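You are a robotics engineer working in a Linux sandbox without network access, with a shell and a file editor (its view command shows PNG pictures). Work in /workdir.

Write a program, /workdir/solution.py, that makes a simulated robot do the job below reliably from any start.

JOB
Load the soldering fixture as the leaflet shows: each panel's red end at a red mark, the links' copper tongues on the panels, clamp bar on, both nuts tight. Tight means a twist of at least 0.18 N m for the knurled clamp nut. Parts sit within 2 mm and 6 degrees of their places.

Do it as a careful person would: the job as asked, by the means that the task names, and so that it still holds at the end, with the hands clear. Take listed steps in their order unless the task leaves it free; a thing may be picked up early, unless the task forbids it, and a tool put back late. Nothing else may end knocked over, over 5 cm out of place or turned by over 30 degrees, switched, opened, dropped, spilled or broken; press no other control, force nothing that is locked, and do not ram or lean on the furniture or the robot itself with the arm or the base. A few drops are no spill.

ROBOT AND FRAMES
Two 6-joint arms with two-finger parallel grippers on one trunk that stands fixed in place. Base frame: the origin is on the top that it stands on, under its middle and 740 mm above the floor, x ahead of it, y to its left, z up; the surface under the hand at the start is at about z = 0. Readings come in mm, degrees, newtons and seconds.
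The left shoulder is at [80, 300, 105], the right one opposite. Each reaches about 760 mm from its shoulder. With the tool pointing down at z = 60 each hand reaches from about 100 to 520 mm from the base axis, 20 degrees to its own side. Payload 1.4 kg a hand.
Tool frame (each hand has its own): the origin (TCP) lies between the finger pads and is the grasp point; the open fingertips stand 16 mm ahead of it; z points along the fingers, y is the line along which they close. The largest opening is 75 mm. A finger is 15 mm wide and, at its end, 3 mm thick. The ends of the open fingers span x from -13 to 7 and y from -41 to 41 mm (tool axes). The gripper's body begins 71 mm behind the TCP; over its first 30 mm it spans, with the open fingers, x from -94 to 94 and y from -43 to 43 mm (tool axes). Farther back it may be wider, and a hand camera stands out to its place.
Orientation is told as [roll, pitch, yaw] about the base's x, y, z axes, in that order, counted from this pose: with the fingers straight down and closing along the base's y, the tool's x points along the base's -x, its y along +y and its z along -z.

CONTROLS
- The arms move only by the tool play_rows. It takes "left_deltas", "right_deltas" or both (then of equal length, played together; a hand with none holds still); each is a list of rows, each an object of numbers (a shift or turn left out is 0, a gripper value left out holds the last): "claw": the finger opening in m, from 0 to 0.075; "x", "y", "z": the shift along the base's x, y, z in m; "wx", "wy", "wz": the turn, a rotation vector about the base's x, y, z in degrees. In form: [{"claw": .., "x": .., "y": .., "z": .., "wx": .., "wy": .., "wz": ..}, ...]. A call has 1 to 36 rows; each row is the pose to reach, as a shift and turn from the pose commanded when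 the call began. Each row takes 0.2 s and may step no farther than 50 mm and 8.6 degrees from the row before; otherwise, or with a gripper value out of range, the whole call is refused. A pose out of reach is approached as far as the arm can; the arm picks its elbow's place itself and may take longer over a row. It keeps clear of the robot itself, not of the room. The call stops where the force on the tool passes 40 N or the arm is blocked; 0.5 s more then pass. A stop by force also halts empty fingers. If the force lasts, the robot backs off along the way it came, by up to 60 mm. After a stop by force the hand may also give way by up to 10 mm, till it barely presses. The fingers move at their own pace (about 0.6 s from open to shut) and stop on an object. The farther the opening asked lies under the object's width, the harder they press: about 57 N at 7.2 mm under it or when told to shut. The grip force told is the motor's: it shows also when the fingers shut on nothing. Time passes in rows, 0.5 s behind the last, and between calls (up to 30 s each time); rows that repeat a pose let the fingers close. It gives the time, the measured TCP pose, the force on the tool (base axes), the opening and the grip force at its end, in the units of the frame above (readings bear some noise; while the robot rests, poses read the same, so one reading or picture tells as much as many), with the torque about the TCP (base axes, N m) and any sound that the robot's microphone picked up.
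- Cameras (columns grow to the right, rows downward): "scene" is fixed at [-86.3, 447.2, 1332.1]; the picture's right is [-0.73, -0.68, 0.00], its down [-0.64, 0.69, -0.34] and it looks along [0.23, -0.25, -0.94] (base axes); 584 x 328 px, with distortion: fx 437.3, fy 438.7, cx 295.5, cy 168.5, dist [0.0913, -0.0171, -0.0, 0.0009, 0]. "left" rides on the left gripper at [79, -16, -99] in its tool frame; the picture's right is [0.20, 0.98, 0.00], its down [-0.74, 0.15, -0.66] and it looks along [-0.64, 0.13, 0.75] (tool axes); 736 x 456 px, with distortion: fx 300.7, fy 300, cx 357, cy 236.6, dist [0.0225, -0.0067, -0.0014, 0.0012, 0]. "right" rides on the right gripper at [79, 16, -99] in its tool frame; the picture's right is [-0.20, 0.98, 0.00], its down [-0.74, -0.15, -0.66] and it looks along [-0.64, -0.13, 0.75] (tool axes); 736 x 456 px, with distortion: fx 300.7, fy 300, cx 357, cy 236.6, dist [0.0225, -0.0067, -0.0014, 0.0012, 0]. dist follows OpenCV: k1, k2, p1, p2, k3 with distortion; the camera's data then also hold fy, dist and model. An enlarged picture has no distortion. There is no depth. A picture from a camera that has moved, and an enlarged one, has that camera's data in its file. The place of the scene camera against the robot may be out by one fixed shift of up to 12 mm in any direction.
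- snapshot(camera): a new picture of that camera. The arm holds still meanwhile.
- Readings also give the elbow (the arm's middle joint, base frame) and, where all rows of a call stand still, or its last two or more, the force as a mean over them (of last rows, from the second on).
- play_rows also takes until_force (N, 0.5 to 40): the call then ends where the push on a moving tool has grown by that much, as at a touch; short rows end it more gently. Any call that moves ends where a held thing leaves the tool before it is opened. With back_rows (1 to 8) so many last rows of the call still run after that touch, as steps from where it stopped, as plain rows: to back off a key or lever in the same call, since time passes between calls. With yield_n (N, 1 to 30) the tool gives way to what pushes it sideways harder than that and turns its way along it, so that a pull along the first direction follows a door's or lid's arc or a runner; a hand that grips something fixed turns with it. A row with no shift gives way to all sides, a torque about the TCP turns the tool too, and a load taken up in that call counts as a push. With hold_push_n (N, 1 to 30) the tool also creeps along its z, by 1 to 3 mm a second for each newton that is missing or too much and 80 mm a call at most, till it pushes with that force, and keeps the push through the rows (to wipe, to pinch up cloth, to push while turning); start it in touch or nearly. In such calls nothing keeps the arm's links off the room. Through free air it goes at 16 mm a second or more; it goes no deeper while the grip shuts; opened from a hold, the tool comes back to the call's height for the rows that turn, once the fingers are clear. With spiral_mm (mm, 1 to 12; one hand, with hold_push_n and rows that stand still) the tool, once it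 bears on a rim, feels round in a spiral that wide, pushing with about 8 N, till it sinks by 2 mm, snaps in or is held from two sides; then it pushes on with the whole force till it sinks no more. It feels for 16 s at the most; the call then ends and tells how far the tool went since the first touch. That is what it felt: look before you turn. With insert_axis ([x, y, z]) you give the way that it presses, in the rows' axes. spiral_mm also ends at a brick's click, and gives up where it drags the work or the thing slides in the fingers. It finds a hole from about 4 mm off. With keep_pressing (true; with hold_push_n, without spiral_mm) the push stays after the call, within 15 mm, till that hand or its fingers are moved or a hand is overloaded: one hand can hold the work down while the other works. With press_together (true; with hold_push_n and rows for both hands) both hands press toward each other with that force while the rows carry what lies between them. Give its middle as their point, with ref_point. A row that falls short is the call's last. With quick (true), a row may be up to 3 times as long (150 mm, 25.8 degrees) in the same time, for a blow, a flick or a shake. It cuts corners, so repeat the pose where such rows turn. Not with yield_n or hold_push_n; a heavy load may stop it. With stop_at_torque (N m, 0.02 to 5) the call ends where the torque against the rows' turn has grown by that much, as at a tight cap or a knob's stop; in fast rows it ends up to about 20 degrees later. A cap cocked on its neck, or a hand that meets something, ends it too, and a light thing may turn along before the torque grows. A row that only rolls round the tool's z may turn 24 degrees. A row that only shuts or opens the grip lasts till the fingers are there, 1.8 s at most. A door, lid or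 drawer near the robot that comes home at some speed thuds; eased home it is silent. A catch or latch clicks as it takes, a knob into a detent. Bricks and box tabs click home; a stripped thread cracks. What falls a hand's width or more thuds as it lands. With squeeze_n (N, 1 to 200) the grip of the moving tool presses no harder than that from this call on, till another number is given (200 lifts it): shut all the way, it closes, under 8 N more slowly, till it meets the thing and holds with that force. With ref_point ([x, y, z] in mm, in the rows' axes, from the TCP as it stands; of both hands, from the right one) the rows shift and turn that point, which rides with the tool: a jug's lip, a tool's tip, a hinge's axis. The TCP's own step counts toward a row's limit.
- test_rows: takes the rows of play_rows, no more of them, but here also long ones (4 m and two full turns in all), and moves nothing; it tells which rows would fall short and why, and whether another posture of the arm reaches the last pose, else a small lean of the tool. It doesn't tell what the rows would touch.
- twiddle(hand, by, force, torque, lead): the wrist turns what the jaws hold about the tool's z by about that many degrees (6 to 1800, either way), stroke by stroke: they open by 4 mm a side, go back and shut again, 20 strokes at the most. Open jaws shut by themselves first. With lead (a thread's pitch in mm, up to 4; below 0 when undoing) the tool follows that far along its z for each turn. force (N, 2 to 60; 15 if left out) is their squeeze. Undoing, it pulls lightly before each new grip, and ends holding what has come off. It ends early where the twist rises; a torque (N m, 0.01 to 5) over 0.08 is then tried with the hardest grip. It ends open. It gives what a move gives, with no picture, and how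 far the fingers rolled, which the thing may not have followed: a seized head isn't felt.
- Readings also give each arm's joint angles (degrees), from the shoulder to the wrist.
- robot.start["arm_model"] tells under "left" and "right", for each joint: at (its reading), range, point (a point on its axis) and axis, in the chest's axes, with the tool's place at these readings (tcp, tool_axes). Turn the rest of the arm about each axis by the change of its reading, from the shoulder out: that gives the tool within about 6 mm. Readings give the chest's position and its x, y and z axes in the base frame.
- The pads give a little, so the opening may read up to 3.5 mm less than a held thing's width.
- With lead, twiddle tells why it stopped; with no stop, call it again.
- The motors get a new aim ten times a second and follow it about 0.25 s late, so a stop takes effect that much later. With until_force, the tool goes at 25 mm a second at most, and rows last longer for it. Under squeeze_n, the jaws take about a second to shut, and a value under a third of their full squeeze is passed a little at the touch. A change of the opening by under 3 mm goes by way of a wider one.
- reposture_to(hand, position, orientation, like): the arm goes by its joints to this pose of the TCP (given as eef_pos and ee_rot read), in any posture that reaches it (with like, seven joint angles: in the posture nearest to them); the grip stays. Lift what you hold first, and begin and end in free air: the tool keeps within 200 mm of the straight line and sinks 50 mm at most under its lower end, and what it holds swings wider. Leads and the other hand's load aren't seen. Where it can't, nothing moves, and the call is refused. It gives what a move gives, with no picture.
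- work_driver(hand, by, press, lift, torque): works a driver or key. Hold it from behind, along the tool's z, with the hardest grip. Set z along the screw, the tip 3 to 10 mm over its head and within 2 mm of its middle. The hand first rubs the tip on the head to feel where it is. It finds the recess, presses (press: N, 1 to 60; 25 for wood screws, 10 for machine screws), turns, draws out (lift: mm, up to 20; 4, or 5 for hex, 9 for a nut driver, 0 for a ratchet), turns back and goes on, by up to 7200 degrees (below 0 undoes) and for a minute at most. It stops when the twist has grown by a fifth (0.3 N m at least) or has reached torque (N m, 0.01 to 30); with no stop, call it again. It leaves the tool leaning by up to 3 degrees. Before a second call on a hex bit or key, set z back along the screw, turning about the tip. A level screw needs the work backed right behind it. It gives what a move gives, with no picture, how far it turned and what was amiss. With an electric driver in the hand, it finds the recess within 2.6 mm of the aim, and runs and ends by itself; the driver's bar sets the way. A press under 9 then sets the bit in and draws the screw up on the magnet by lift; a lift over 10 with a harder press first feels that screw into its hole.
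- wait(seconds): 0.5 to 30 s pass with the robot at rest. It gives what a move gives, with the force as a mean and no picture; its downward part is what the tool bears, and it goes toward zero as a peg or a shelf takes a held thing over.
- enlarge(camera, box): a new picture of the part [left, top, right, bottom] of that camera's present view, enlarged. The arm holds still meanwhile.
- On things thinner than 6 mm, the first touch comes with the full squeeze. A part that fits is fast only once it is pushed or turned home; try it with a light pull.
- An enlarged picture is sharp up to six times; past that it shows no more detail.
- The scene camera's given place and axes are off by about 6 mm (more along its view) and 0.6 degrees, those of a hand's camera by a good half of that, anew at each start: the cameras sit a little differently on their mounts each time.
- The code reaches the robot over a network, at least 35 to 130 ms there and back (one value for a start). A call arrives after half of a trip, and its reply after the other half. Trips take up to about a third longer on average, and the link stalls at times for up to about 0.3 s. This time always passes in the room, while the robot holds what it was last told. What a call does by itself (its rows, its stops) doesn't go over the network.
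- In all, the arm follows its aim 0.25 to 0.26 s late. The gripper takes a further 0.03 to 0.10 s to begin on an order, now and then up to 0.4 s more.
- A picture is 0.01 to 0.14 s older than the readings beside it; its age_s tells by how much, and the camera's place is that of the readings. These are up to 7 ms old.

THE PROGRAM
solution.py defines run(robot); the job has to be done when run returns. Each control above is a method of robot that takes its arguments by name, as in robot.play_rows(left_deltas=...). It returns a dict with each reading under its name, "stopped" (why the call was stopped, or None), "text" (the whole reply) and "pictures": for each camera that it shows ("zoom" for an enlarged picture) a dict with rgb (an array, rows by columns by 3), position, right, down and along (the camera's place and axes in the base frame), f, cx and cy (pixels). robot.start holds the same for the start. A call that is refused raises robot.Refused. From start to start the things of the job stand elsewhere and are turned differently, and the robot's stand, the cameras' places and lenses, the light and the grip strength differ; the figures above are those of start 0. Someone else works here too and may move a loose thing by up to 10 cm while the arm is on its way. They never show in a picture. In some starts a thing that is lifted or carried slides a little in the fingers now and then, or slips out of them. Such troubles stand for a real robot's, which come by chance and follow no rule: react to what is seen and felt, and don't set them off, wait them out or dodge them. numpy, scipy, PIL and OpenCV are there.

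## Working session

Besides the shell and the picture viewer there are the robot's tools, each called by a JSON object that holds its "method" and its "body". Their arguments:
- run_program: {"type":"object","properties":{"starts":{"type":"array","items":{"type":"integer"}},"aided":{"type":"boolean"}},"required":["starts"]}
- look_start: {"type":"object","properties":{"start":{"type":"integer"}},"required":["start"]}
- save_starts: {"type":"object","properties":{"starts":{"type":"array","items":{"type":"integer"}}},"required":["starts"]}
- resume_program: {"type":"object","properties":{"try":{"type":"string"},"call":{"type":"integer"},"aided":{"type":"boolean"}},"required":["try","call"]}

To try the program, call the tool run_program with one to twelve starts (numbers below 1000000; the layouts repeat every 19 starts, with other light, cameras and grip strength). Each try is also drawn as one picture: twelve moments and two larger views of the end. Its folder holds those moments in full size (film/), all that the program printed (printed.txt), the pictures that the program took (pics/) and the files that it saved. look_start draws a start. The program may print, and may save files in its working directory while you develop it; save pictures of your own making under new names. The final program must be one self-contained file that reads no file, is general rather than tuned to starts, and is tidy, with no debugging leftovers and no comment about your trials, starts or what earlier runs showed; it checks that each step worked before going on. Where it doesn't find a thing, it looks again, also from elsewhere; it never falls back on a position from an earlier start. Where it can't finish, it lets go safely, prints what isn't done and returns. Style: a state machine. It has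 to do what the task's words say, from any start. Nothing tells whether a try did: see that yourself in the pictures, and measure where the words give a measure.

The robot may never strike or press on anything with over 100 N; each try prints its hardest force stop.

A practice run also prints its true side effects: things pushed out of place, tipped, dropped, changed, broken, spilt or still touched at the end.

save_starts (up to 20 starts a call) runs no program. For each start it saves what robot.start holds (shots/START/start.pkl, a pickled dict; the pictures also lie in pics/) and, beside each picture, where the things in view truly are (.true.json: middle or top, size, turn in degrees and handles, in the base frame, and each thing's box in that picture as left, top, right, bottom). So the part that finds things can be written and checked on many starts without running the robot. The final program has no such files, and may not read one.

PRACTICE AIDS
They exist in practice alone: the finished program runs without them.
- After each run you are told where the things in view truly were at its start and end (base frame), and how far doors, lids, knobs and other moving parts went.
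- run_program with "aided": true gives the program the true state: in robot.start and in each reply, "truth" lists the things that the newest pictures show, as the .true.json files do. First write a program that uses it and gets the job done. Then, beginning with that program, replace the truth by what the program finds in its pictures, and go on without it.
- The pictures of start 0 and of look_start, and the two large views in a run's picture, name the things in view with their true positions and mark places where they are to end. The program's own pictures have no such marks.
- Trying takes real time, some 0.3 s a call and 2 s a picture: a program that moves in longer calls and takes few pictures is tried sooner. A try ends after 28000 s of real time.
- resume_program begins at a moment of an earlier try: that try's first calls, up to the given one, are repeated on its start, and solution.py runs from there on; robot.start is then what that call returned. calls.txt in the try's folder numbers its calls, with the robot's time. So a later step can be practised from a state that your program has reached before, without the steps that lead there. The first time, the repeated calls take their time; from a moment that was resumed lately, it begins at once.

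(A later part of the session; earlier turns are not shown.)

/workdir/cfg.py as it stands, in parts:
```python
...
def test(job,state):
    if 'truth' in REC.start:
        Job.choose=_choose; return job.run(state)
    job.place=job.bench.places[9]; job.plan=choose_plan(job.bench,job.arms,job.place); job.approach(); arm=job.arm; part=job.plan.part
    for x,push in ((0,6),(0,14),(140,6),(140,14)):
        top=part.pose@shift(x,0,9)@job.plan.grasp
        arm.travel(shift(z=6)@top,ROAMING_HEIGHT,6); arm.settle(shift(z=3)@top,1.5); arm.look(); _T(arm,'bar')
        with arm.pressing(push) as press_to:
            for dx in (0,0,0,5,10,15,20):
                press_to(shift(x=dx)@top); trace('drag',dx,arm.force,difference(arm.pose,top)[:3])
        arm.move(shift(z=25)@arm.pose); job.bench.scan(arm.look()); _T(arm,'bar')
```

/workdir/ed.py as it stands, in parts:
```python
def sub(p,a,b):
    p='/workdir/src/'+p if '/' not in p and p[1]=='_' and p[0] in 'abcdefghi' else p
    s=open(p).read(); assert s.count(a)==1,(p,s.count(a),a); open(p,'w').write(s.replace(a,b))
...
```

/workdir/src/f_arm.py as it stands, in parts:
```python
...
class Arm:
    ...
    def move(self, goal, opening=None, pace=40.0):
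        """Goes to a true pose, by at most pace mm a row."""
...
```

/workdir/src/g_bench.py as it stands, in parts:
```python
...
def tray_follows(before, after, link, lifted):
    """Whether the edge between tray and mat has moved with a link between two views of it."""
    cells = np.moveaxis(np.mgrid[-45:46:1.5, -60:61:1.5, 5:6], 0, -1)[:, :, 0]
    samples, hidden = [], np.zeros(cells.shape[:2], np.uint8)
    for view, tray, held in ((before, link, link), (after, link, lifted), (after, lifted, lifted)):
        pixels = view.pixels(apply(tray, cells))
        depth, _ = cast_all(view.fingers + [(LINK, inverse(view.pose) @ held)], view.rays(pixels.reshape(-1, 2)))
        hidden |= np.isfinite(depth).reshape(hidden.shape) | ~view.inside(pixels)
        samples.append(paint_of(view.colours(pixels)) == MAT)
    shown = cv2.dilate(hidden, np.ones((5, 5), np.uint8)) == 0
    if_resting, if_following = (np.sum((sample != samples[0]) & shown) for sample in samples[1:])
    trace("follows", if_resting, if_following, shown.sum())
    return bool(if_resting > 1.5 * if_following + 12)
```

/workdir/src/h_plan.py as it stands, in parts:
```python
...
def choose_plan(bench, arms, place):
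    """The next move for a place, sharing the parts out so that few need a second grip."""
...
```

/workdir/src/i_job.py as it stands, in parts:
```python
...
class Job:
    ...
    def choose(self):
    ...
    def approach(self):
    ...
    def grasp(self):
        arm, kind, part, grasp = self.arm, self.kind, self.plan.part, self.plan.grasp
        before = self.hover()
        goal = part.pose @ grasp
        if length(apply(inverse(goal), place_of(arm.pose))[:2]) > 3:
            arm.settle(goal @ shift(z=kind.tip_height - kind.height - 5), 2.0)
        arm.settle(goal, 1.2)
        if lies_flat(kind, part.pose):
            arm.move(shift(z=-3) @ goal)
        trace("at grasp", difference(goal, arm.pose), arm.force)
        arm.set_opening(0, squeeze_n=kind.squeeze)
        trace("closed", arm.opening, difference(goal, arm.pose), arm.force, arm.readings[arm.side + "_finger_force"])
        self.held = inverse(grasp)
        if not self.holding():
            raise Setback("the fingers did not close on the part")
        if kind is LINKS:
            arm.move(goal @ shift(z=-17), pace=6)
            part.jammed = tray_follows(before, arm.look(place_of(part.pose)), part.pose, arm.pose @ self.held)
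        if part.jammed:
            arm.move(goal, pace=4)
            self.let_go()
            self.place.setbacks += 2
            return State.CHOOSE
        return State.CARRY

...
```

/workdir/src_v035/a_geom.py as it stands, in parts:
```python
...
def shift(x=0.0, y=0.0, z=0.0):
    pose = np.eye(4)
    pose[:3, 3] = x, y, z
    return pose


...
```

View /workdir/view/m.png

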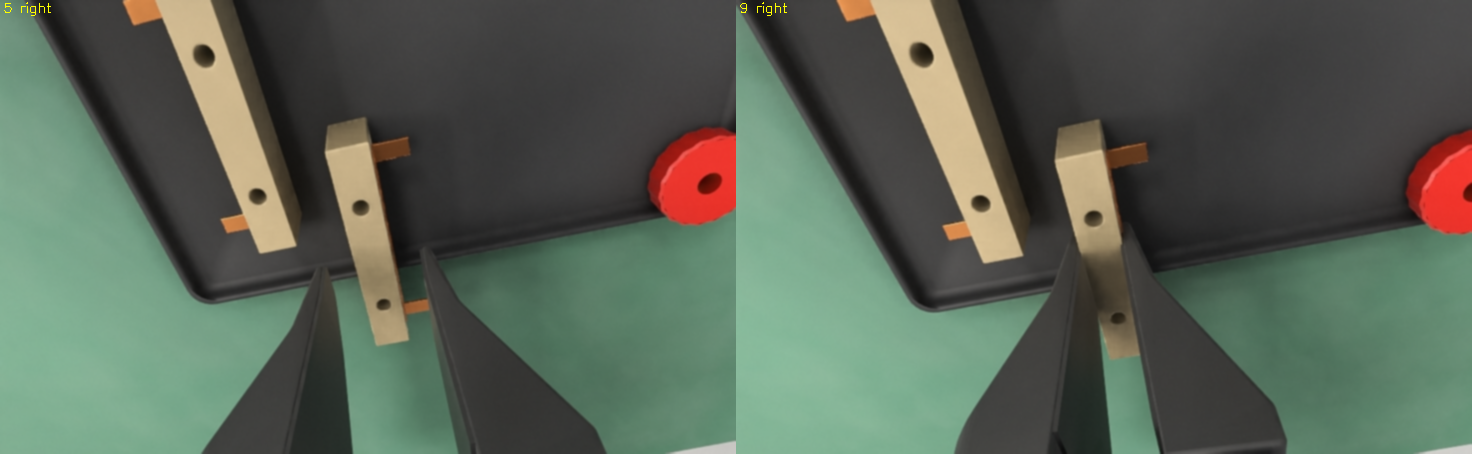

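```bash
cd /workdir && python3 - <<'E'
from ed import *
sub('i_job.py','arm.move(shift(z=9) @ goal, pace=6)','arm.move(goal @ shift(z=-17), pace=6)')
sub('g_bench.py','np.mgrid[-45:46:1.5, -45:46:1.5, 6:7]','np.mgrid[-45:46:1.5, -60:61:1.5, 5:6]')
sub('g_bench.py','if_resting > 2 * if_following + 12','if_resting > 1.5 * if_following + 12')
sub('cfg.py','job.place=job.bench.places[9]; job.choose(); job.approach()','job.place=job.bench.places[9]; job.plan=choose_plan(job.bench,job.arms,job.place); job.approach()')
E
./build.sh cfg.py rec.py
```

```text
2032 solution.py
```

{"method": "resume_program", "body": {"try": "039_start25", "call": 36, "aided": true}}

```text
start 25: the program ran to its end; ended at 135 s after 63 calls; force stops 0; side effects: none; picture: runs/042_start25/film.png
truly, at the start (base frame, mm): red-tipped solar panel middle [81.0, 550.0, 17.0], turned -52.0 degrees; red-tipped solar panel middle [137.0, 477.0, 17.0], turned 128.0 degrees; red-tipped solar panel middle [131.0, 589.0, 17.0], turned 128.0 degrees; red-tipped solar panel middle [187.0, 516.0, 17.0], turned -52.0 degrees; red-tipped solar panel middle [210.0, 591.0, 17.0], turned -52.0 degrees; tab link middle [183.0, -114.0, 15.0], turned 90.0 degrees; tab link middle [169.0, -206.0, 15.0], turned -85.0 degrees; tab link middle [214.0, 9.0, 11.0], turned 7.0 degrees; tab link middle [224.0, -202.0, 15.0], turned -85.0 degrees; clamp bar middle [352.0, 237.0, 6.0], turned -95.0 degrees; knurled clamp nut middle [283.0, -131.0, 12.0], turned -49.0 degrees; knurled clamp nut middle [380.0, -141.0, 8.0], turned 17.0 degrees; leaflet middle [559.0, 92.0, 133.0], turned -85.0 degrees; black parts tray middle [222.0, -149.0, 5.0], turned -85.0 degrees; panel rest middle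 [159.0, 552.0, 8.0], turned -52.0 degrees
truly, at the end (base frame, mm): red-tipped solar panel middle [81.0, 550.0, 17.0], turned -52.0 degrees; red-tipped solar panel middle [137.0, 477.0, 17.0], turned 128.0 degrees; red-tipped solar panel middle [131.0, 589.0, 17.0], turned 128.0 degrees; red-tipped solar panel middle [187.0, 516.0, 17.0], turned -52.0 degrees; red-tipped solar panel middle [210.0, 591.0, 17.0], turned -52.0 degrees; tab link middle [183.0, -114.0, 15.0], turned 90.0 degrees; tab link middle [169.0, -206.0, 15.0], turned -85.0 degrees; tab link middle [214.0, 9.0, 11.0], turned 7.0 degrees; tab link middle [224.0, -202.0, 15.0], turned -85.0 degrees; clamp bar middle [351.0, 237.0, 10.0], turned -97.0 degrees; knurled clamp nut middle [283.0, -131.0, 12.0], turned -49.0 degrees; knurled clamp nut middle [380.0, -141.0, 8.0], turned 17.0 degrees; panel rest middle [159.0, 552.0, 8.0], turned -52.0 degrees; leaflet middle [559.0, 92.0, 133.0], turned -85.0 degrees; black parts tray middle [222.0, -149.0, 5.0], turned -85.0 degrees
real s 118 cpu 3 calls 99
```

{"method": "resume_program", "body": {"try": "023_start9", "call": 24, "aided": true}}

```text
start 9: the program ran to its end; ended at 167 s after 119 calls; force stops 0; side effects: sf link3 is still touched; picture: runs/043_start9/film.png
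truly, at the start (base frame, mm): red-tipped solar panel middle [273.0, 257.0, 17.0], turned -91.0 degrees; red-tipped solar panel middle [272.0, 165.0, 17.0], turned 89.0 degrees; red-tipped solar panel middle [337.0, 257.0, 17.0], turned 89.0 degrees; red-tipped solar panel middle [336.0, 165.0, 17.0], turned -91.0 degrees; red-tipped solar panel middle [401.0, 210.0, 17.0], turned -91.0 degrees; tab link middle [177.0, -347.0, 15.0], turned -94.0 degrees; tab link middle [169.0, -452.0, 15.0], turned -94.0 degrees; tab link middle [283.0, -337.0, 15.0], turned -9.0 degrees; tab link middle [204.0, -501.0, 16.0], turned 86.0 degrees; clamp bar middle [368.0, -188.0, 6.0], turned 90.0 degrees; knurled clamp nut middle [377.0, -415.0, 8.0], turned 28.0 degrees; knurled clamp nut middle [303.0, -510.0, 12.0], turned -5.0 degrees; panel rest middle [337.0, 211.0, 8.0], turned -91.0 degrees; leaflet middle [540.0, -123.0, 133.0], turned -93.0 degrees; black parts tray middle [230.0, -404.0, 5.0], turned -94.0 degrees
truly, at the end (base frame, mm): red-tipped solar panel middle [273.0, 257.0, 17.0], turned -91.0 degrees; red-tipped solar panel middle [272.0, 165.0, 17.0], turned 89.0 degrees; red-tipped solar panel middle [337.0, 257.0, 17.0], turned 89.0 degrees; red-tipped solar panel middle [336.0, 165.0, 17.0], turned -91.0 degrees; red-tipped solar panel middle [401.0, 210.0, 17.0], turned -91.0 degrees; tab link middle [175.0, -351.0, 15.0], turned -94.0 degrees; tab link middle [168.0, -457.0, 15.0], turned -94.0 degrees; tab link middle [281.0, -342.0, 15.0], turned -10.0 degrees; tab link middle [294.0, -3.0, 47.0], turned -90.0 degrees; clamp bar middle [368.0, -188.0, 6.0], turned 90.0 degrees; knurled clamp nut middle [377.0, -415.0, 8.0], turned 28.0 degrees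; knurled clamp nut middle [303.0, -514.0, 12.0], turned -5.0 degrees; panel rest middle [337.0, 211.0, 8.0], turned -91.0 degrees; leaflet middle [540.0, -123.0, 133.0], turned -93.0 degrees; black parts tray middle [229.0, -408.0, 5.0], turned -94.0 degrees
real s 372 cpu 3 calls 143
```

```bash
cd /workdir && grep "drag 20\|  T\|PRINT" runs/042_start25/trace.txt | cut -c1-120; grep "follows\|rocked\|back\|  T\|PRINT\|STATE" runs/043_start9/trace.txt | cut -c1-120 | head -70
```

```text
44     T | 352 237 6 y-95 t0 z0-12
51 drag 20 [-5. 1.6 5. ] [10.2 -1. -4.5]
54     T | 353 237 6 y-95 t0 z0-12
57     T | 353 237 6 y-95 t0 z0-12
64 drag 20 [-9.9 2.3 12.8] [ 4.7 -0.2 -5. ]
67     T | 353 237 6 y-95 t0 z0-12
72     T | 353 237 6 y-95 t0 z0-12
79 drag 20 [-7.6 -1.7 3.5] [12.6 -1.7 -3.8]
82     T | 351 238 6 y-96 t0 z0-12
89     T | 351 238 6 y-96 t0 z0-13
96 drag 20 [-7.4 3.6 16.4] [ 5. -1.2 6.9]
99     T | 351 237 10 y-97 t2 z-2-22
99 PRINT real s 118 cpu 3 calls 99
24 STATE CHOOSE
25 STATE APPROACH
28 STATE GRASP
30     T | 204 -501 16 y86 t0 z5-27 | 230 -404 5 y-94 t0 z0-10
34 follows 293 19 3159
37 STATE CHOOSE
38 STATE APPROACH
41 STATE LOOSEN
43     T | 202 -505 16 y86 t0 z5-27 | 228 -409 5 y-94 t0 z0-10
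52 rocked [4.9 8.6 7.1 6.9 8.6 8.3] [-1.8 2.2 17.5] [-0.2 -0. 3.3]
55   back -0.72 [-7.9 2.8 15.7] [ 1.2 -0.8 2.2]
58     T | 202 -505 17 y86 t2 z5-28 | 228 -409 5 y-94 t0 z0-10
66 rocked [6. 8.4 8.3 7.7 8.2 7. ] [-1.9 -0.2 16.2] [ 1.4 -0.7 4.6]
69   back 0.76 [ 2.6 0.9 21.1] [-0.7 0.1 2.5]
72     T | 203 -505 17 y86 t3 z5-29 | 228 -408 5 y-94 t0 z0-10
79 rocked [ 8.7 7.5 9.6 8.7 11.2] [-0.7 -4.4 16.4] [-0.1 1.2 3.4]
82   back -0.55 [-5.9 1.2 17.4] [ 0.8 -0.4 2.6]
85     T | 202 -505 18 y86 t3 z7-30 | 229 -408 5 y-94 t0 z0-10
93 rocked [ 5.8 8.2 8.5 10.1 6.2 7.1] [-3. -2.5 14.3] [ 1.7 -0.2 4.2]
96   back 0.68 [ 1.1 -0.1 21.8] [-0.8 0.6 2.7]
99     T | 203 -504 19 y86 t7 z4-35 | 229 -409 5 y-94 t0 z0-10
108 rocked [2.5 2.6 2.8 2.8 2.7 2. ] [-4.8 -0.3 15.6] [-0.2 0.7 3.3]
111   back 0.02 [-3.9 -0.5 18.6] [-0.1 0.1 3.9]
114     T | 203 -504 19 y84 t7 z4-35 | 229 -409 5 y-94 t0 z0-10
125 rocked [2.1 2.2 2.5 2. 2.3 2.1] [-0.2 0. 15.2] [ 1.3 -0.5 4.1]
128   back -0.02 [-0.3 0.4 20.1] [-0.1 -0.4 4. ]
131     T | 202 -504 19 y86 t7 z4-35 | 229 -408 5 y-94 t0 z0-10
132 STATE GRASP
134     T | 202 -504 19 y86 t7 z4-35 | 229 -408 5 y-94 t0 z0-10
139 follows 43 342 3095
139 STATE CARRY
143 PRINT real s 372 cpu 3 calls 143
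```

```bash
cd /workdir && wc -l src/*.py && cat cfg.py && cat build.sh && cat rec.py && ls runs | tail -5
```

```text
  101 src/a_geom.py
  288 src/b_shape.py
   61 src/c_things.py
  180 src/d_find.py
  125 src/e_kin.py
  226 src/f_arm.py
  192 src/g_bench.py
  202 src/h_plan.py
  527 src/i_job.py
 1902 total
CFG=dict(resume=[('023_start9',24),('023_start5',52),('023_start16',40),('039_start25',36)],stop='state.name in ("SEAT","SET_DOWN","RECOVER")')
def _T(arm,*names,near=None):
    T=[t for t in arm.readings.get('truth',[]) if any(n in t['name'] for n in names) and ('link' not in t['name'] or length(np.subtract(t['centre'][:2],near[:2,3]))<25)]
    trace('    T',*['| %d %d %d y%d t%d z%d-%d'%(*t['centre'],t['yaw'],t['tilt'],*t['foot_top_z']) for t in T])
_suh=Job.see_under_hand
def _suh2(job,*a,**k):
    v=_suh(job,*a,**k); _T(job.arm,'tray','link',near=job.plan.part.pose); return v
Job.see_under_hand=_suh2
def _choose(self):
    self.place=self.bench.places[5]
    t=[t for t in REC.start['truth'] if 'link' in t['name'] and t['foot_top_z'][0]==5][0]
    part=min(self.bench.loose(LINKS),key=lambda p:length(p.pose[:2,3]-t['centre'][:2]))
    self.plan=plan_for(self.bench,self.arms,part,self.place,self.arms); trace('plan',self.plan)
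    if self.place.setbacks>4: raise _Stop()
    return State.APPROACH
def test(job,state):
    if 'truth' in REC.start:
        Job.choose=_choose; return job.run(state)
    job.place=job.bench.places[9]; job.plan=choose_plan(job.bench,job.arms,job.place); job.approach(); arm=job.arm; part=job.plan.part
    for x,push in ((0,6),(0,14),(140,6),(140,14)):
        top=part.pose@shift(x,0,9)@job.plan.grasp
        arm.travel(shift(z=6)@top,ROAMING_HEIGHT,6); arm.settle(shift(z=3)@top,1.5); arm.look(); _T(arm,'bar')
        with arm.pressing(push) as press_to:
            for dx in (0,0,0,5,10,15,20):
                press_to(shift(x=dx)@top); trace('drag',dx,arm.force,difference(arm.pose,top)[:3])
        arm.move(shift(z=25)@arm.pose); job.bench.scan(arm.look()); _T(arm,'bar')
#!/bin/bash
# build.sh [extra files...] : joins the sources (and any test files) into solution.py; without extras the trace lines go
cd /workdir
python3 - "$@" <<'P'
import glob,sys,re
t='\n\n\n'.join(open(f).read().strip('\n') for f in sorted(glob.glob('src/*.py'))+sys.argv[1:])+'\n'
if not sys.argv[1:]: t=re.sub(r'(?m)^ *trace\(.*\n','',t)
open('solution.py','w').write(t)
P
python3 -m py_compile solution.py && wc -l solution.py
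# ---- development recorder ----
import pickle as _pickle, time as _time, os as _os
class _Rec:
    def __init__(s,robot):
        s._r=robot; s.start=robot.start; s.Refused=robot.Refused; s.log=[]; s.n=0
    def __getattr__(s,name):
        def f(**k):
            s.n+=1
            o=getattr(s._r,name)(**k)
            o2=dict(o); o2['pictures']={c:{**p,'rgb':cv2.imencode('.png',p['rgb'])[1]} for c,p in o.get('pictures',{}).items()}
            s.log.append([name,{},k,o2,[]])
            if o.get('stopped'): trace('  stopped',name,o['stopped'])
            for line in o.get('text','').splitlines():
                if 'sound' in line.lower() or 'heard' in line.lower(): trace('  SOUND',line[:200])
            return o
        return f
_look=Arm.look
def _look2(self,*a,**k):
    v=_look(self,*a,**k); v.n=len(self.robot.log)-1
    self.robot.log[-1][1].update(pose=v.pose,mount=self.mount,opening=self.opening,side=self.side); return v
Arm.look=_look2
_locate=locate
_SH={'FIXTURE':FIXTURE,'PANEL':PANEL,'LINK':LINK,'BAR':BAR,'NUT':NUT}
def _nm(sh): return next((k for k,v in _SH.items() if v is sh),sh.solids)
def locate(view,shape,guesses,doubt,others=(),*a,**k):
    f=_locate(view,shape,guesses,doubt,others,*a,**k)
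    if f is not None: f.args=(_nm(shape),guesses,doubt,[(_nm(s),p) for s,p in others],a,k)
    return f
def _p(T): return '(%.1f %.1f %.1f y%.1f t%.1f)'%(*T[:3,3],yaw_of(T),tilt_of(T))
_CK={}
def trace(tag,*a):
    if tag=='reach' and not a[0]: return
    if tag=='STATE':
        job,state=a; b=job.bench; c=b.calibration; a=(state.name,)
        if state.name in ('CHOOSE','CARRY','LOOSEN','SEAT','TIGHTEN','INSPECT'):
            class P(_pickle.Pickler):
                def persistent_id(s,o):
                    if o is REC: return 'REC'
                    if isinstance(o,Kind): return 'K%d'%KINDS.index(o)
                    if isinstance(o,(View,Shape)): return 'V'
                    if isinstance(o,type) and globals().get(o.__name__) is o: return 'C'+o.__name__
            import io; f=io.BytesIO(); P(f).dump(job); _CK[REC.n]=(state.name,f.getvalue())
        if _CFG.get('stop') and eval(_CFG['stop'],globals(),dict(job=job,state=state,filled=sum(p.filled for p in b.places))): raise _Stop()
    out=[]
    if a and isinstance(a[0],View):
        v,fit=a[:2]
        if hasattr(v,'n') and fit is not None: REC.log[v.n][4].append((tag,fit.pose,getattr(fit,'args',None),v.pose))
        out.append('v%d'%getattr(v,'n',-1)); a=a[1:]
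    for x in a:
        if isinstance(x,Fit): out.append('%s sh%.2f n%d m%.0f'%(_p(x.world) if hasattr(x,'world') else '',x.share,x.count,x.merit))
        elif isinstance(x,Plan): out.append('%s %s->%s lean%.0f %s c%.0f'%(x.arm.side,_p(x.part.pose),_p(x.goal),tilt_of(x.grasp@TOOL_DOWN),x.direct,x.cost))
        elif isinstance(x,np.ndarray) and x.shape==(4,4):
            out.append('d'+str(difference(inverse(x)@a[0].world,np.eye(4)).round(1)) if isinstance(a[0],Fit) else _p(x))
        elif isinstance(x,np.ndarray): out.append(str(x.round(1)))
        elif isinstance(x,float): out.append('%.2f'%x)
        else: out.append(str(x))
    _TR.write('%d %s %s\n'%(REC.n,tag,' '.join(' '.join(out).split()))); _TR.flush()
_print=print
def print(*a): _print(*a); trace('PRINT',*a)
class _Stop(BaseException): pass
_run=run
def run(robot):
    global REC,_TR,_CFG
    np.set_printoptions(precision=2,suppress=True,linewidth=200)
    REC=_Rec(robot); t=_time.time(); _TR=open('trace.txt','w'); _CFG=globals().get('CFG',{})
    try:
        if _CFG.get('resume'):
            class U(_pickle.Unpickler):
                def persistent_load(s,i): return REC if i=='REC' else KINDS[int(i[1:])] if i[0]=='K' else None if i=='V' else globals()[i[1:]]
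            import io; opts=[]
            for d,n in (_CFG['resume'] if isinstance(_CFG['resume'],list) else [_CFG['resume']]):
                state,blob=_pickle.load(open(f'/workdir/runs/{d}/ck.pkl','rb'))[n]; job=U(io.BytesIO(blob)).load()
                opts.append((sum(length(np.subtract(job.arm.readings[k],robot.start[k])) for k in ('left_eef_pos','right_eef_pos')),d,n,state,job))
            _,d,n,state,job=min(opts,key=lambda o:o[0])
            st=_pickle.load(open(f'/workdir/runs/{d}/start.pkl','rb')); REC.start=st; REC.n=n
            for p in job.bench.places: p.play=getattr(p,'play',np.eye(4))
            job.bench.update_assembly()
            for arm in job.arms: arm.lens=View(st['pictures'][arm.side])
            globals().get('test',lambda job,state: job.run(state))(job,State[state])
        else: _run(REC)
    except _Stop: pass
    finally:
        _pickle.dump((REC.start,REC.log),open('log.pkl','wb')); _pickle.dump(REC.start,open('start.pkl','wb')); _pickle.dump(_CK,open('ck.pkl','wb'))
        print('real s',round(_time.time()-t),'cpu',round(_time.process_time()),'calls',REC.n)
039_start40
040_start25
041_start9
042_start25
043_start9
```

```bash
cd /workdir && sed -n 1,420p src/i_job.py
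```

```text
# ----------------------------------------------------------------------------------------------
# The job, as a state machine. Each state is a method that returns the next state.
# ----------------------------------------------------------------------------------------------

MOST_SETBACKS = 10       # for one place
THREAD_START = 6.0       # how far over its seat a nut sits when it is put on
THREAD_PITCH = 1.0
TIGHT_READING = 0.33     # N m: the twist asked for, the wrist's own friction and a margin
ROCKING_PUSH = 18.0      # N: keeps the tray down while a jammed link is rocked
ROCKING_TORQUE = 1.1     # N m: keeps the levering fingertip under the force that is allowed


class State(enum.Enum):
    FIT_CAMERAS = enum.auto()
    FIND_FIXTURE = enum.auto()
    CALIBRATE_ARMS = enum.auto()
    SURVEY = enum.auto()
    CHOOSE = enum.auto()
    SEARCH = enum.auto()
    APPROACH = enum.auto()
    LOOSEN = enum.auto()
    GRASP = enum.auto()
    CARRY = enum.auto()
    SET_DOWN = enum.auto()
    SEAT = enum.auto()
    TIGHTEN = enum.auto()
    VERIFY = enum.auto()
    INSPECT = enum.auto()
    RECOVER = enum.auto()
    FINISH = enum.auto()
    DONE = enum.auto()


class Job:
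    def __init__(self, robot):
        self.bench = Bench()
        readings = dict(robot.start)
        self.arms = [Arm(robot, side, readings, self.bench.calibration) for side in ("left", "right")]
        self.place, self.plan = self.bench.places[0], None
        self.held = None     # the pose of the part in the hand, in the tool's frame
        self.failed_state = None
        self.last_seen = None     # where a part was when it went missing

    def run(self, state=State.FIT_CAMERAS):
        while state is not State.DONE:
            trace("STATE", self, state)
            try:
                state = getattr(self, state.name.lower())()
            except Setback as setback:
                print(f"Setback with the {self.place.name}: {setback}.")
                self.place.setbacks += 1
                if state is not State.RECOVER:
                    self.failed_state = state
                state = State.RECOVER if self.place.setbacks <= MOST_SETBACKS + 2 else State.FINISH

    @property
    def arm(self):
        """The arm at work."""
        return self.arms[0]

    @property
    def kind(self):
        return self.place.kind

    def use(self, arm):
        """Makes this the arm at work, with the other one out of its way."""
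        if arm is not self.arm:
            self.arms.reverse()
        self.arms[1].park()

    def look_from(self, arm, pose):
        self.use(arm)
        arm.travel(pose, ROAMING_HEIGHT, FULL_OPENING)
        return arm.look()

    # Getting to know the robot and the bench.

    def fit_cameras(self):
        for arm in self.arms:
            for swing, roll in ((25, -90), (50, -45), (75, -90), (40, 0), (0, -90)):
                arm.travel(arm.lookout(swing, roll=roll), ROAMING_HEIGHT, FULL_OPENING)
                if arm.fit_mount(arm.look()):
                    break
            trace("mount", arm.side, swing, difference(arm.mount, arm.given_mount))
        return State.FIND_FIXTURE

    def find_fixture(self):
        for radius, swing, arm in itertools.product((240, 310), (-10, -40, 20, -60, 45), self.arms):
            view = self.look_from(arm, arm.lookout(swing, radius))
            fit = find_fixture(view, angle_doubt=4.0)
            trace("find", view, fit)
            if fit:
                self.bench.calibration.begin(fit.world, self.arms)
                return State.CALIBRATE_ARMS
        print("The fixture was not found.")
        return State.FINISH

    def calibrate_arms(self):
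        points = apply(self.bench.fixture, list(itertools.product((-55, 0, 55), range(-170, 171, 34), [PLATE_TOP])))
        for arm in list(self.arms):
            sightings = 0
            for pose in itertools.islice(lookouts(arm, points), 7):
                view = self.look_from(arm, pose)
                fit = find_fixture(view, 2.0 if sightings else 4.0, near=self.bench.fixture)
                trace("calibrate", view, fit)
                if fit:
                    self.bench.calibration.add(arm, inverse(arm.mount @ fit.pose))
                    view.pose = arm.pose @ arm.mount
                    self.bench.scan(view)
                    sightings += 1
                if sightings == 3:
                    break
        return State.SURVEY

    def look_for(self, kinds, middle, reach, looks):
        for arm, pose in itertools.islice(search_round(self.arms, self.arm, middle, reach), looks):
            if not any(self.bench.lacks(kind) for kind in kinds):
                break
            self.bench.scan(self.look_from(arm, pose))

    def survey(self):
        self.look_for(KINDS, place_of(self.bench.fixture), reach=450, looks=12)
        return State.CHOOSE

    # Fetching a part.

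    def choose(self):
        self.place = next((place for place in self.bench.places if not place.filled), self.place)
        if self.place.filled or self.place.setbacks > MOST_SETBACKS:
            return State.FINISH
        if self.place.screwing_arm:
            return State.TIGHTEN
        if self.bench.lacks(self.kind):
            return State.SEARCH
        self.plan = choose_plan(self.bench, self.arms, self.place)
        trace("plan", self.place.name, self.plan)
        if not self.plan:
            self.bench.parts = [part for part in self.bench.parts if part.kind is not self.kind]
            self.place.setbacks += 2
            raise Setback(f"no {self.kind.name} is within reach")
        return State.APPROACH

    def search(self):
        middle, reach = (place_of(self.bench.fixture), 450) if self.last_seen is None else (self.last_seen, 110)
        self.look_for([self.kind], middle, reach, looks=14)
        self.last_seen = None
        if self.bench.lacks(self.kind):
            print(f"A {self.kind.name} was not found.")
            self.place.setbacks += 4
        return State.CHOOSE

    def lose(self, part, near):
        self.bench.forget(part)
        self.last_seen, self.plan = near * (1, 1, 0), None

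    def approach(self):
        self.use(self.plan.arm)
        part, before = self.plan.part, place_of(self.plan.part.pose)
        part.merit = 0.0
        view = self.look_from(self.arm, at_height(part.pose @ self.plan.grasp, ROAMING_HEIGHT))
        if part not in self.bench.scan(view):
            self.lose(part, before)
            raise Setback("the part is not where it was")
        self.plan = plan_for(self.bench, self.arms, part, self.place, takers=[self.arm])
        trace("approach", place_of(part.pose) - before, self.plan)
        if not self.plan:
            raise Setback("the part lies otherwise than it seemed to")
        return State.LOOSEN if part.jammed else State.GRASP

    def hover(self):
        """Goes to just over the part and finds it anew from there."""
        kind, part = self.kind, self.plan.part
        over = part.pose @ self.plan.grasp @ shift(z=kind.tip_height - kind.height - 7)
        self.arm.travel(over, ROAMING_HEIGHT, kind.opening)
        return self.see_under_hand(part)

    def see_under_hand(self, part, tilt_doubt=1.5):
        view, kind = self.arm.look(place_of(part.pose)), part.kind
        fit = locate(view, kind.shape, kind.either_way(part.pose), (4, 4, 3, tilt_doubt, tilt_doubt, 3), span=10)
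        trace("pregrasp", view, fit, part.pose)
        if not good(fit, 0.6) or abs(difference(fit.world, part.pose)[5]) > 20:
            raise Setback("the part does not lie under the hand as it seemed to")
        part.pose = fit.world
        return view

    def rock(self, way, wander):
        """Grips a link, levers it over a fingertip that rests on the tray, and back. Gives the torque that it took.

        wander: how it has moved with the tray so far; the rocking draws it back.
        """
        arm, torques = self.arm, []
        arm.settle(wander @ way[0], 2.0)
        with arm.pressing(ROCKING_PUSH) as press_to:
            press_to(wander @ way[0])
            arm.set_opening(0, squeeze_n=200)
            if not -4.5 < arm.opening - LINKS.width < 7:
                raise Setback("the fingers did not close on the link")
            for pose in way[1:]:
                press_to(pose)
                torques.append(abs(arm.tip_torque @ pose[:3, 0]))
                if torques[-1] > ROCKING_TORQUE:
                    break
            trace("rocked", np.array(torques) * 10, arm.force, difference(pose, arm.pose)[:3])
            for pose in way[:len(torques):2][::-1]:
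                press_to(pose)
            trace("  back", arm.tip_torque @ pose[:3, 0], arm.force, difference(pose, arm.pose)[:3])
        arm.set_opening(LINKS.width + 12)
        return max(torques)

    def draw_outward(self, part):
        """Draws a jammed link, and the tray with it, just far enough from the arm's base to be rocked."""
        arm, grip = self.arm, part.pose @ self.plan.grasp
        outward = unit(arm.extent(grip)[0] - arm.linkage.base[:2])
        needed = next((mm for mm in range(0, 24, 2) if rocking_ways(arm, shift(*mm * outward) @ part.pose)), 24)
        part.pose = shift(*(needed + 6) * outward) @ part.pose
        arm.settle(grip, 1.5)
        arm.set_opening(0, squeeze_n=LINKS.squeeze)
        arm.settle(part.pose @ self.plan.grasp, 2.0)
        arm.set_opening(LINKS.opening)

    def loosen(self):
        """A link that lies across the tray's rim may be jammed on it: rocks it until it gives easily."""
        arm, part, easy_strokes = self.arm, self.plan.part, 0
        self.hover()
        if not rocking_ways(arm, part.pose):
            self.draw_outward(part)
        origin = level(part.pose, 0)
        for way in itertools.islice(itertools.cycle(rocking_ways(arm, origin)), 40):
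            torque = self.rock(way, level(part.pose, 0) @ inverse(origin))
            self.see_under_hand(part, tilt_doubt=8)
            easy_strokes = easy_strokes + 1 if torque < 0.4 * ROCKING_TORQUE else 0
            if easy_strokes == 2:
                arm.move(shift(z=LINKS.height + 7) @ arm.pose)
                return State.GRASP
        raise Setback("the link is jammed on the tray's rim")

    def grasp(self):
        arm, kind, part, grasp = self.arm, self.kind, self.plan.part, self.plan.grasp
        before = self.hover()
        goal = part.pose @ grasp
        if length(apply(inverse(goal), place_of(arm.pose))[:2]) > 3:
            arm.settle(goal @ shift(z=kind.tip_height - kind.height - 5), 2.0)
        arm.settle(goal, 1.2)
        if lies_flat(kind, part.pose):
            arm.move(shift(z=-3) @ goal)
        trace("at grasp", difference(goal, arm.pose), arm.force)
        arm.set_opening(0, squeeze_n=kind.squeeze)
        trace("closed", arm.opening, difference(goal, arm.pose), arm.force, arm.readings[arm.side + "_finger_force"])
        self.held = inverse(grasp)
        if not self.holding():
            raise Setback("the fingers did not close on the part")
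        if kind is LINKS:
            arm.move(goal @ shift(z=-17), pace=6)
            part.jammed = tray_follows(before, arm.look(place_of(part.pose)), part.pose, arm.pose @ self.held)
        if part.jammed:
            arm.move(goal, pace=4)
            self.let_go()
            self.place.setbacks += 2
            return State.CHOOSE
        return State.CARRY

    def holding(self):
        return self.held is not None and -4.5 < self.arm.opening - self.kind.width < 2

    def carry(self):
        top = max(CARRY_HEIGHT, self.bench.assembly.corners[:, 2].max() + 9)
        goal = shift(z=self.kind.entry + 8 if self.plan.direct else 12) @ self.plan.goal
        self.arm.travel(goal @ inverse(self.held), top + inverse(self.held)[2, 3])
        return State.SEAT if self.plan.direct else State.SET_DOWN

    def see_held(self, view, others=()):
        """Finds how the part sits in the fingers; gives its pose in the base frame."""
        if not self.holding():
            raise Setback("the part has left the fingers")
        tool, shape = self.arm.pose, self.kind.shape
        doubt = (3, 3, 3, 2.5, 2.5, 2) if self.kind is NUTS else (4, 0.6, 2.5, 0.8, 3, 0.7)
        fit = locate(view, shape, [tool @ self.held], doubt, others, span=5)
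        if not good(fit, 0.85):
            pivots = [tool @ shift(z=10) @ turn(y=angle) @ shift(z=drop - 10) @ self.held
                      for angle in (-24, -12, 0, 12, 24) for drop in (0, 5)]
            fits = [fit, locate(view, shape, pivots, 2 * np.array(doubt), others, span=12.5, finalists=5)]
            fit = max(filter(None, fits), key=lambda fit: fit.merit, default=None)
        trace("held", view, fit, tool @ self.held)
        if not good(fit, 0.6, 18):
            raise Setback("the part is not seen in the fingers")
        self.held = inverse(tool) @ fit.world
        return fit.world

    def let_go(self):
        """Opens the fingers a little and lifts them clear of the part."""
        self.arm.set_opening(min(max(self.arm.opening, self.kind.width) + 10, FULL_OPENING))
        self.held = None
        rise = min(self.kind.height - self.kind.tip_height + 12, ROAMING_HEIGHT - self.arm.pose[2, 3])
        if rise > 0:
            self.arm.move(shift(z=rise) @ self.arm.pose, pace=12)

    def set_down(self):
        arm, part = self.arm, self.plan.part
        if self.failed_state is not State.SET_DOWN:
            self.see_held(arm.look(place_of(arm.pose @ self.held)))
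        goal = self.plan.goal @ inverse(self.held)
        goal = shift(z=max(0.0, -apply(goal, (0, 0, FINGER_TIP))[2])) @ goal
        arm.move(shift(z=3) @ goal, pace=6)
        arm.touch_down(goal)
        trace("set down", difference(goal, arm.pose), arm.force)
        self.let_go()
        part.pose, part.merit, part.rim, self.failed_state = self.plan.goal, 0.0, (), None
        self.place.setbacks += 0.5
        return State.CHOOSE

    # Putting a part in its place.

    def near_stud(self):
        """The top of the stud that is nearer to the resting arm."""
        return min(apply(self.bench.fixture, [(0, y, STUD_TOP) for y in (-STUD_Y, STUD_Y)]),
                   key=lambda stud: length(stud - self.arms[1].linkage.base))

    def see_bar_end(self, bar):
        """The hand that holds the bar sees neither hole, so the other one corrects its pose on the fixture."""
        helper, bench = self.arms[1], self.bench
        view = helper.look(0.8 * self.near_stud() + 0.2 * place_of(bench.fixture), zoom=2.2)
        hand = finger_shape(BARS.width), self.arm.pose
        fixture = bench.sight_fixture(helper, view, [hand, (BAR, bench.fixture @ bar)], learn=False)
        fit = locate(view, BAR, [fixture @ bar], (10, 0.4, 0.8, 0.5, 0.5, 0.15), [hand, (bench.assembly, fixture)],
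                     span=20)
        trace("bar end", view, fit, fixture @ bar, fit and fit.spread)
        if not good(fit, 0.45, 20) or fit.spread[0] > 1.5:
            raise Setback("the bar's end is not seen")
        return inverse(fixture) @ fit.world

    def gauge(self, second_look=True):
        """Looks at the held part and the fixture together; gives the poses of both."""
        arm, bench = self.arm, self.bench
        if second_look:
            with contextlib.suppress(Setback):
                return self.gauge(second_look=False)
        view = arm.look(place_of(arm.pose @ self.held))
        fixture = bench.sight_fixture(arm, view, [(self.kind.shape, arm.pose @ self.held)])
        part = self.see_held(view, [(bench.assembly, fixture)])
        if self.kind is BARS:
            part = fixture @ self.see_bar_end(inverse(fixture) @ part)
            self.held = inverse(arm.pose) @ part
        return fixture, part

    def aim_part(self, fixture, part, height):
        """Moves the held part to this height over its place."""
        self.arm.move(shift(z=height) @ self.place.home(fixture, part) @ inverse(self.held), pace=4)

    def lower(self, fixture, part):
        """Lowers a lined-up part, feeling for the way in; tells whether it went home, else lifts it again."""
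        kind, place = self.kind, self.place
        bottom = THREAD_START if kind is NUTS else 0.0
        aim = height = place.error(fixture, part)[2]
        for _ in range(6):
            entered = height + kind.span * math.radians(abs(place.error(fixture, part)[4])) < kind.entry - 3.5
            deeper = min(aim - 2, bottom - 1.5 if entered else max(kind.entry - 8, bottom - 1.5))
            self.aim_part(fixture, part, height + deeper - aim)
            aim, (fixture, part) = deeper, self.gauge()
            height = place.error(fixture, part)[2]
            trace("push", place.error(fixture, part), aim, self.arm.force)
            if height - bottom < (kind.drop if height - aim > 4.5 else 0.8):
                if place.holds(fixture, shift(z=-height) @ part):
                    return True
            if height - aim > 9 or place.offset(fixture, part) > 3:
                break
        self.aim_part(fixture, part, height + kind.entry + 4 - aim)
        return False

    def seat(self):
        """Lines the part up just over its guides, then lowers it; if it catches, starts over."""
        arm, helper, kind = *self.arms, self.kind
        if kind is BARS:
            points = self.near_stud() + box(-40, 40, -50, 50, -30, 0)
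            poses = list(lookouts(helper, points, avoid=arm))[:3]
            helper.travel(poses[int(self.place.setbacks) % len(poses)], ROAMING_HEIGHT, FULL_OPENING)
        for attempt in range(14):
            fixture, part = self.gauge()
            height, offset = self.place.error(fixture, part)[2], self.place.offset(fixture, part)
            trace("seat", self.place.error(fixture, part), offset, arm.force)
            if offset > kind.tolerance + 0.06 * attempt or height > kind.entry + 4.5:
                self.aim_part(fixture, part, kind.entry + 2.5)
            elif self.lower(fixture, part):
                return State.TIGHTEN if kind is NUTS else State.VERIFY
        raise Setback("the part does not go into its place")

    def nut_height(self, expected):
        """Looks at the nut on its stud; gives the pose of its seat and how far over it the nut is."""
        bench = self.bench
        nut = self.place.pose @ shift(z=expected)
        view = self.arm.look(place_of(bench.fixture @ nut))
        fixture = bench.sight_fixture(self.arm, view, [(NUT, bench.fixture @ nut)])
        fit = locate(view, NUT, [fixture @ nut], (0.2, 0.2, 4, 0.5, 0.5, 1), [(bench.assembly, fixture)])
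        trace("nut", view, fit, fixture @ self.place.pose)
        if not good(fit, 0.6, 18) or length(self.place.error(fixture, fit.world)[:2]) > 1:
            self.place.screwing_arm, self.last_seen = None, place_of(fixture @ nut)
            raise Setback("the nut is not on its stud")
        return shift(*place_of(fixture @ self.place.pose)), self.place.error(fixture, fit.world)[2]

    def turn_nut(self, axis, step, rows):
        """Turns the gripped nut clockwise, following its thread; tells whether the hand is still centred on it."""
        arm = self.arm
        start = inverse(axis) @ arm.pose
        poses = [axis @ turn(z=-angle) @ shift(z=-THREAD_PITCH * angle / 360) @ start
                 for angle in step * np.arange(1, rows + 1)]
        arm.follow(list(itertools.takewhile(arm.can_reach, poses)))
        trace("turned", rows, difference(inverse(axis) @ arm.pose @ TOOL_DOWN, np.eye(4)), arm.force, arm.twist, arm.opening)
        return length(difference(arm.pose, axis)[:2]) < 4.5

    def stroke(self, seat, height, squeeze):
        """Turns the nut briskly while it is well over the bar, then step by step. Tells whether it is tight."""
        arm = self.arm
        arm.swivel(seat, stroke_start(arm, seat @ shift(z=height)), NUTS.opening)
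        arm.set_opening(0, squeeze_n=squeeze)
        if abs(arm.opening - NUTS.width) > 4:
            raise Setback("the fingers missed the nut")
        free_rows = int(np.clip((height - 0.2) / THREAD_PITCH * 360 / STROKE_STEP, 0, STROKE_ROWS))
        centred = self.turn_nut(seat, STROKE_STEP, free_rows)
        for _ in range(STROKE_ROWS - free_rows):
            if centred and arm.twist < TIGHT_READING:
                centred = self.turn_nut(seat, STROKE_STEP / 3, 2)
```

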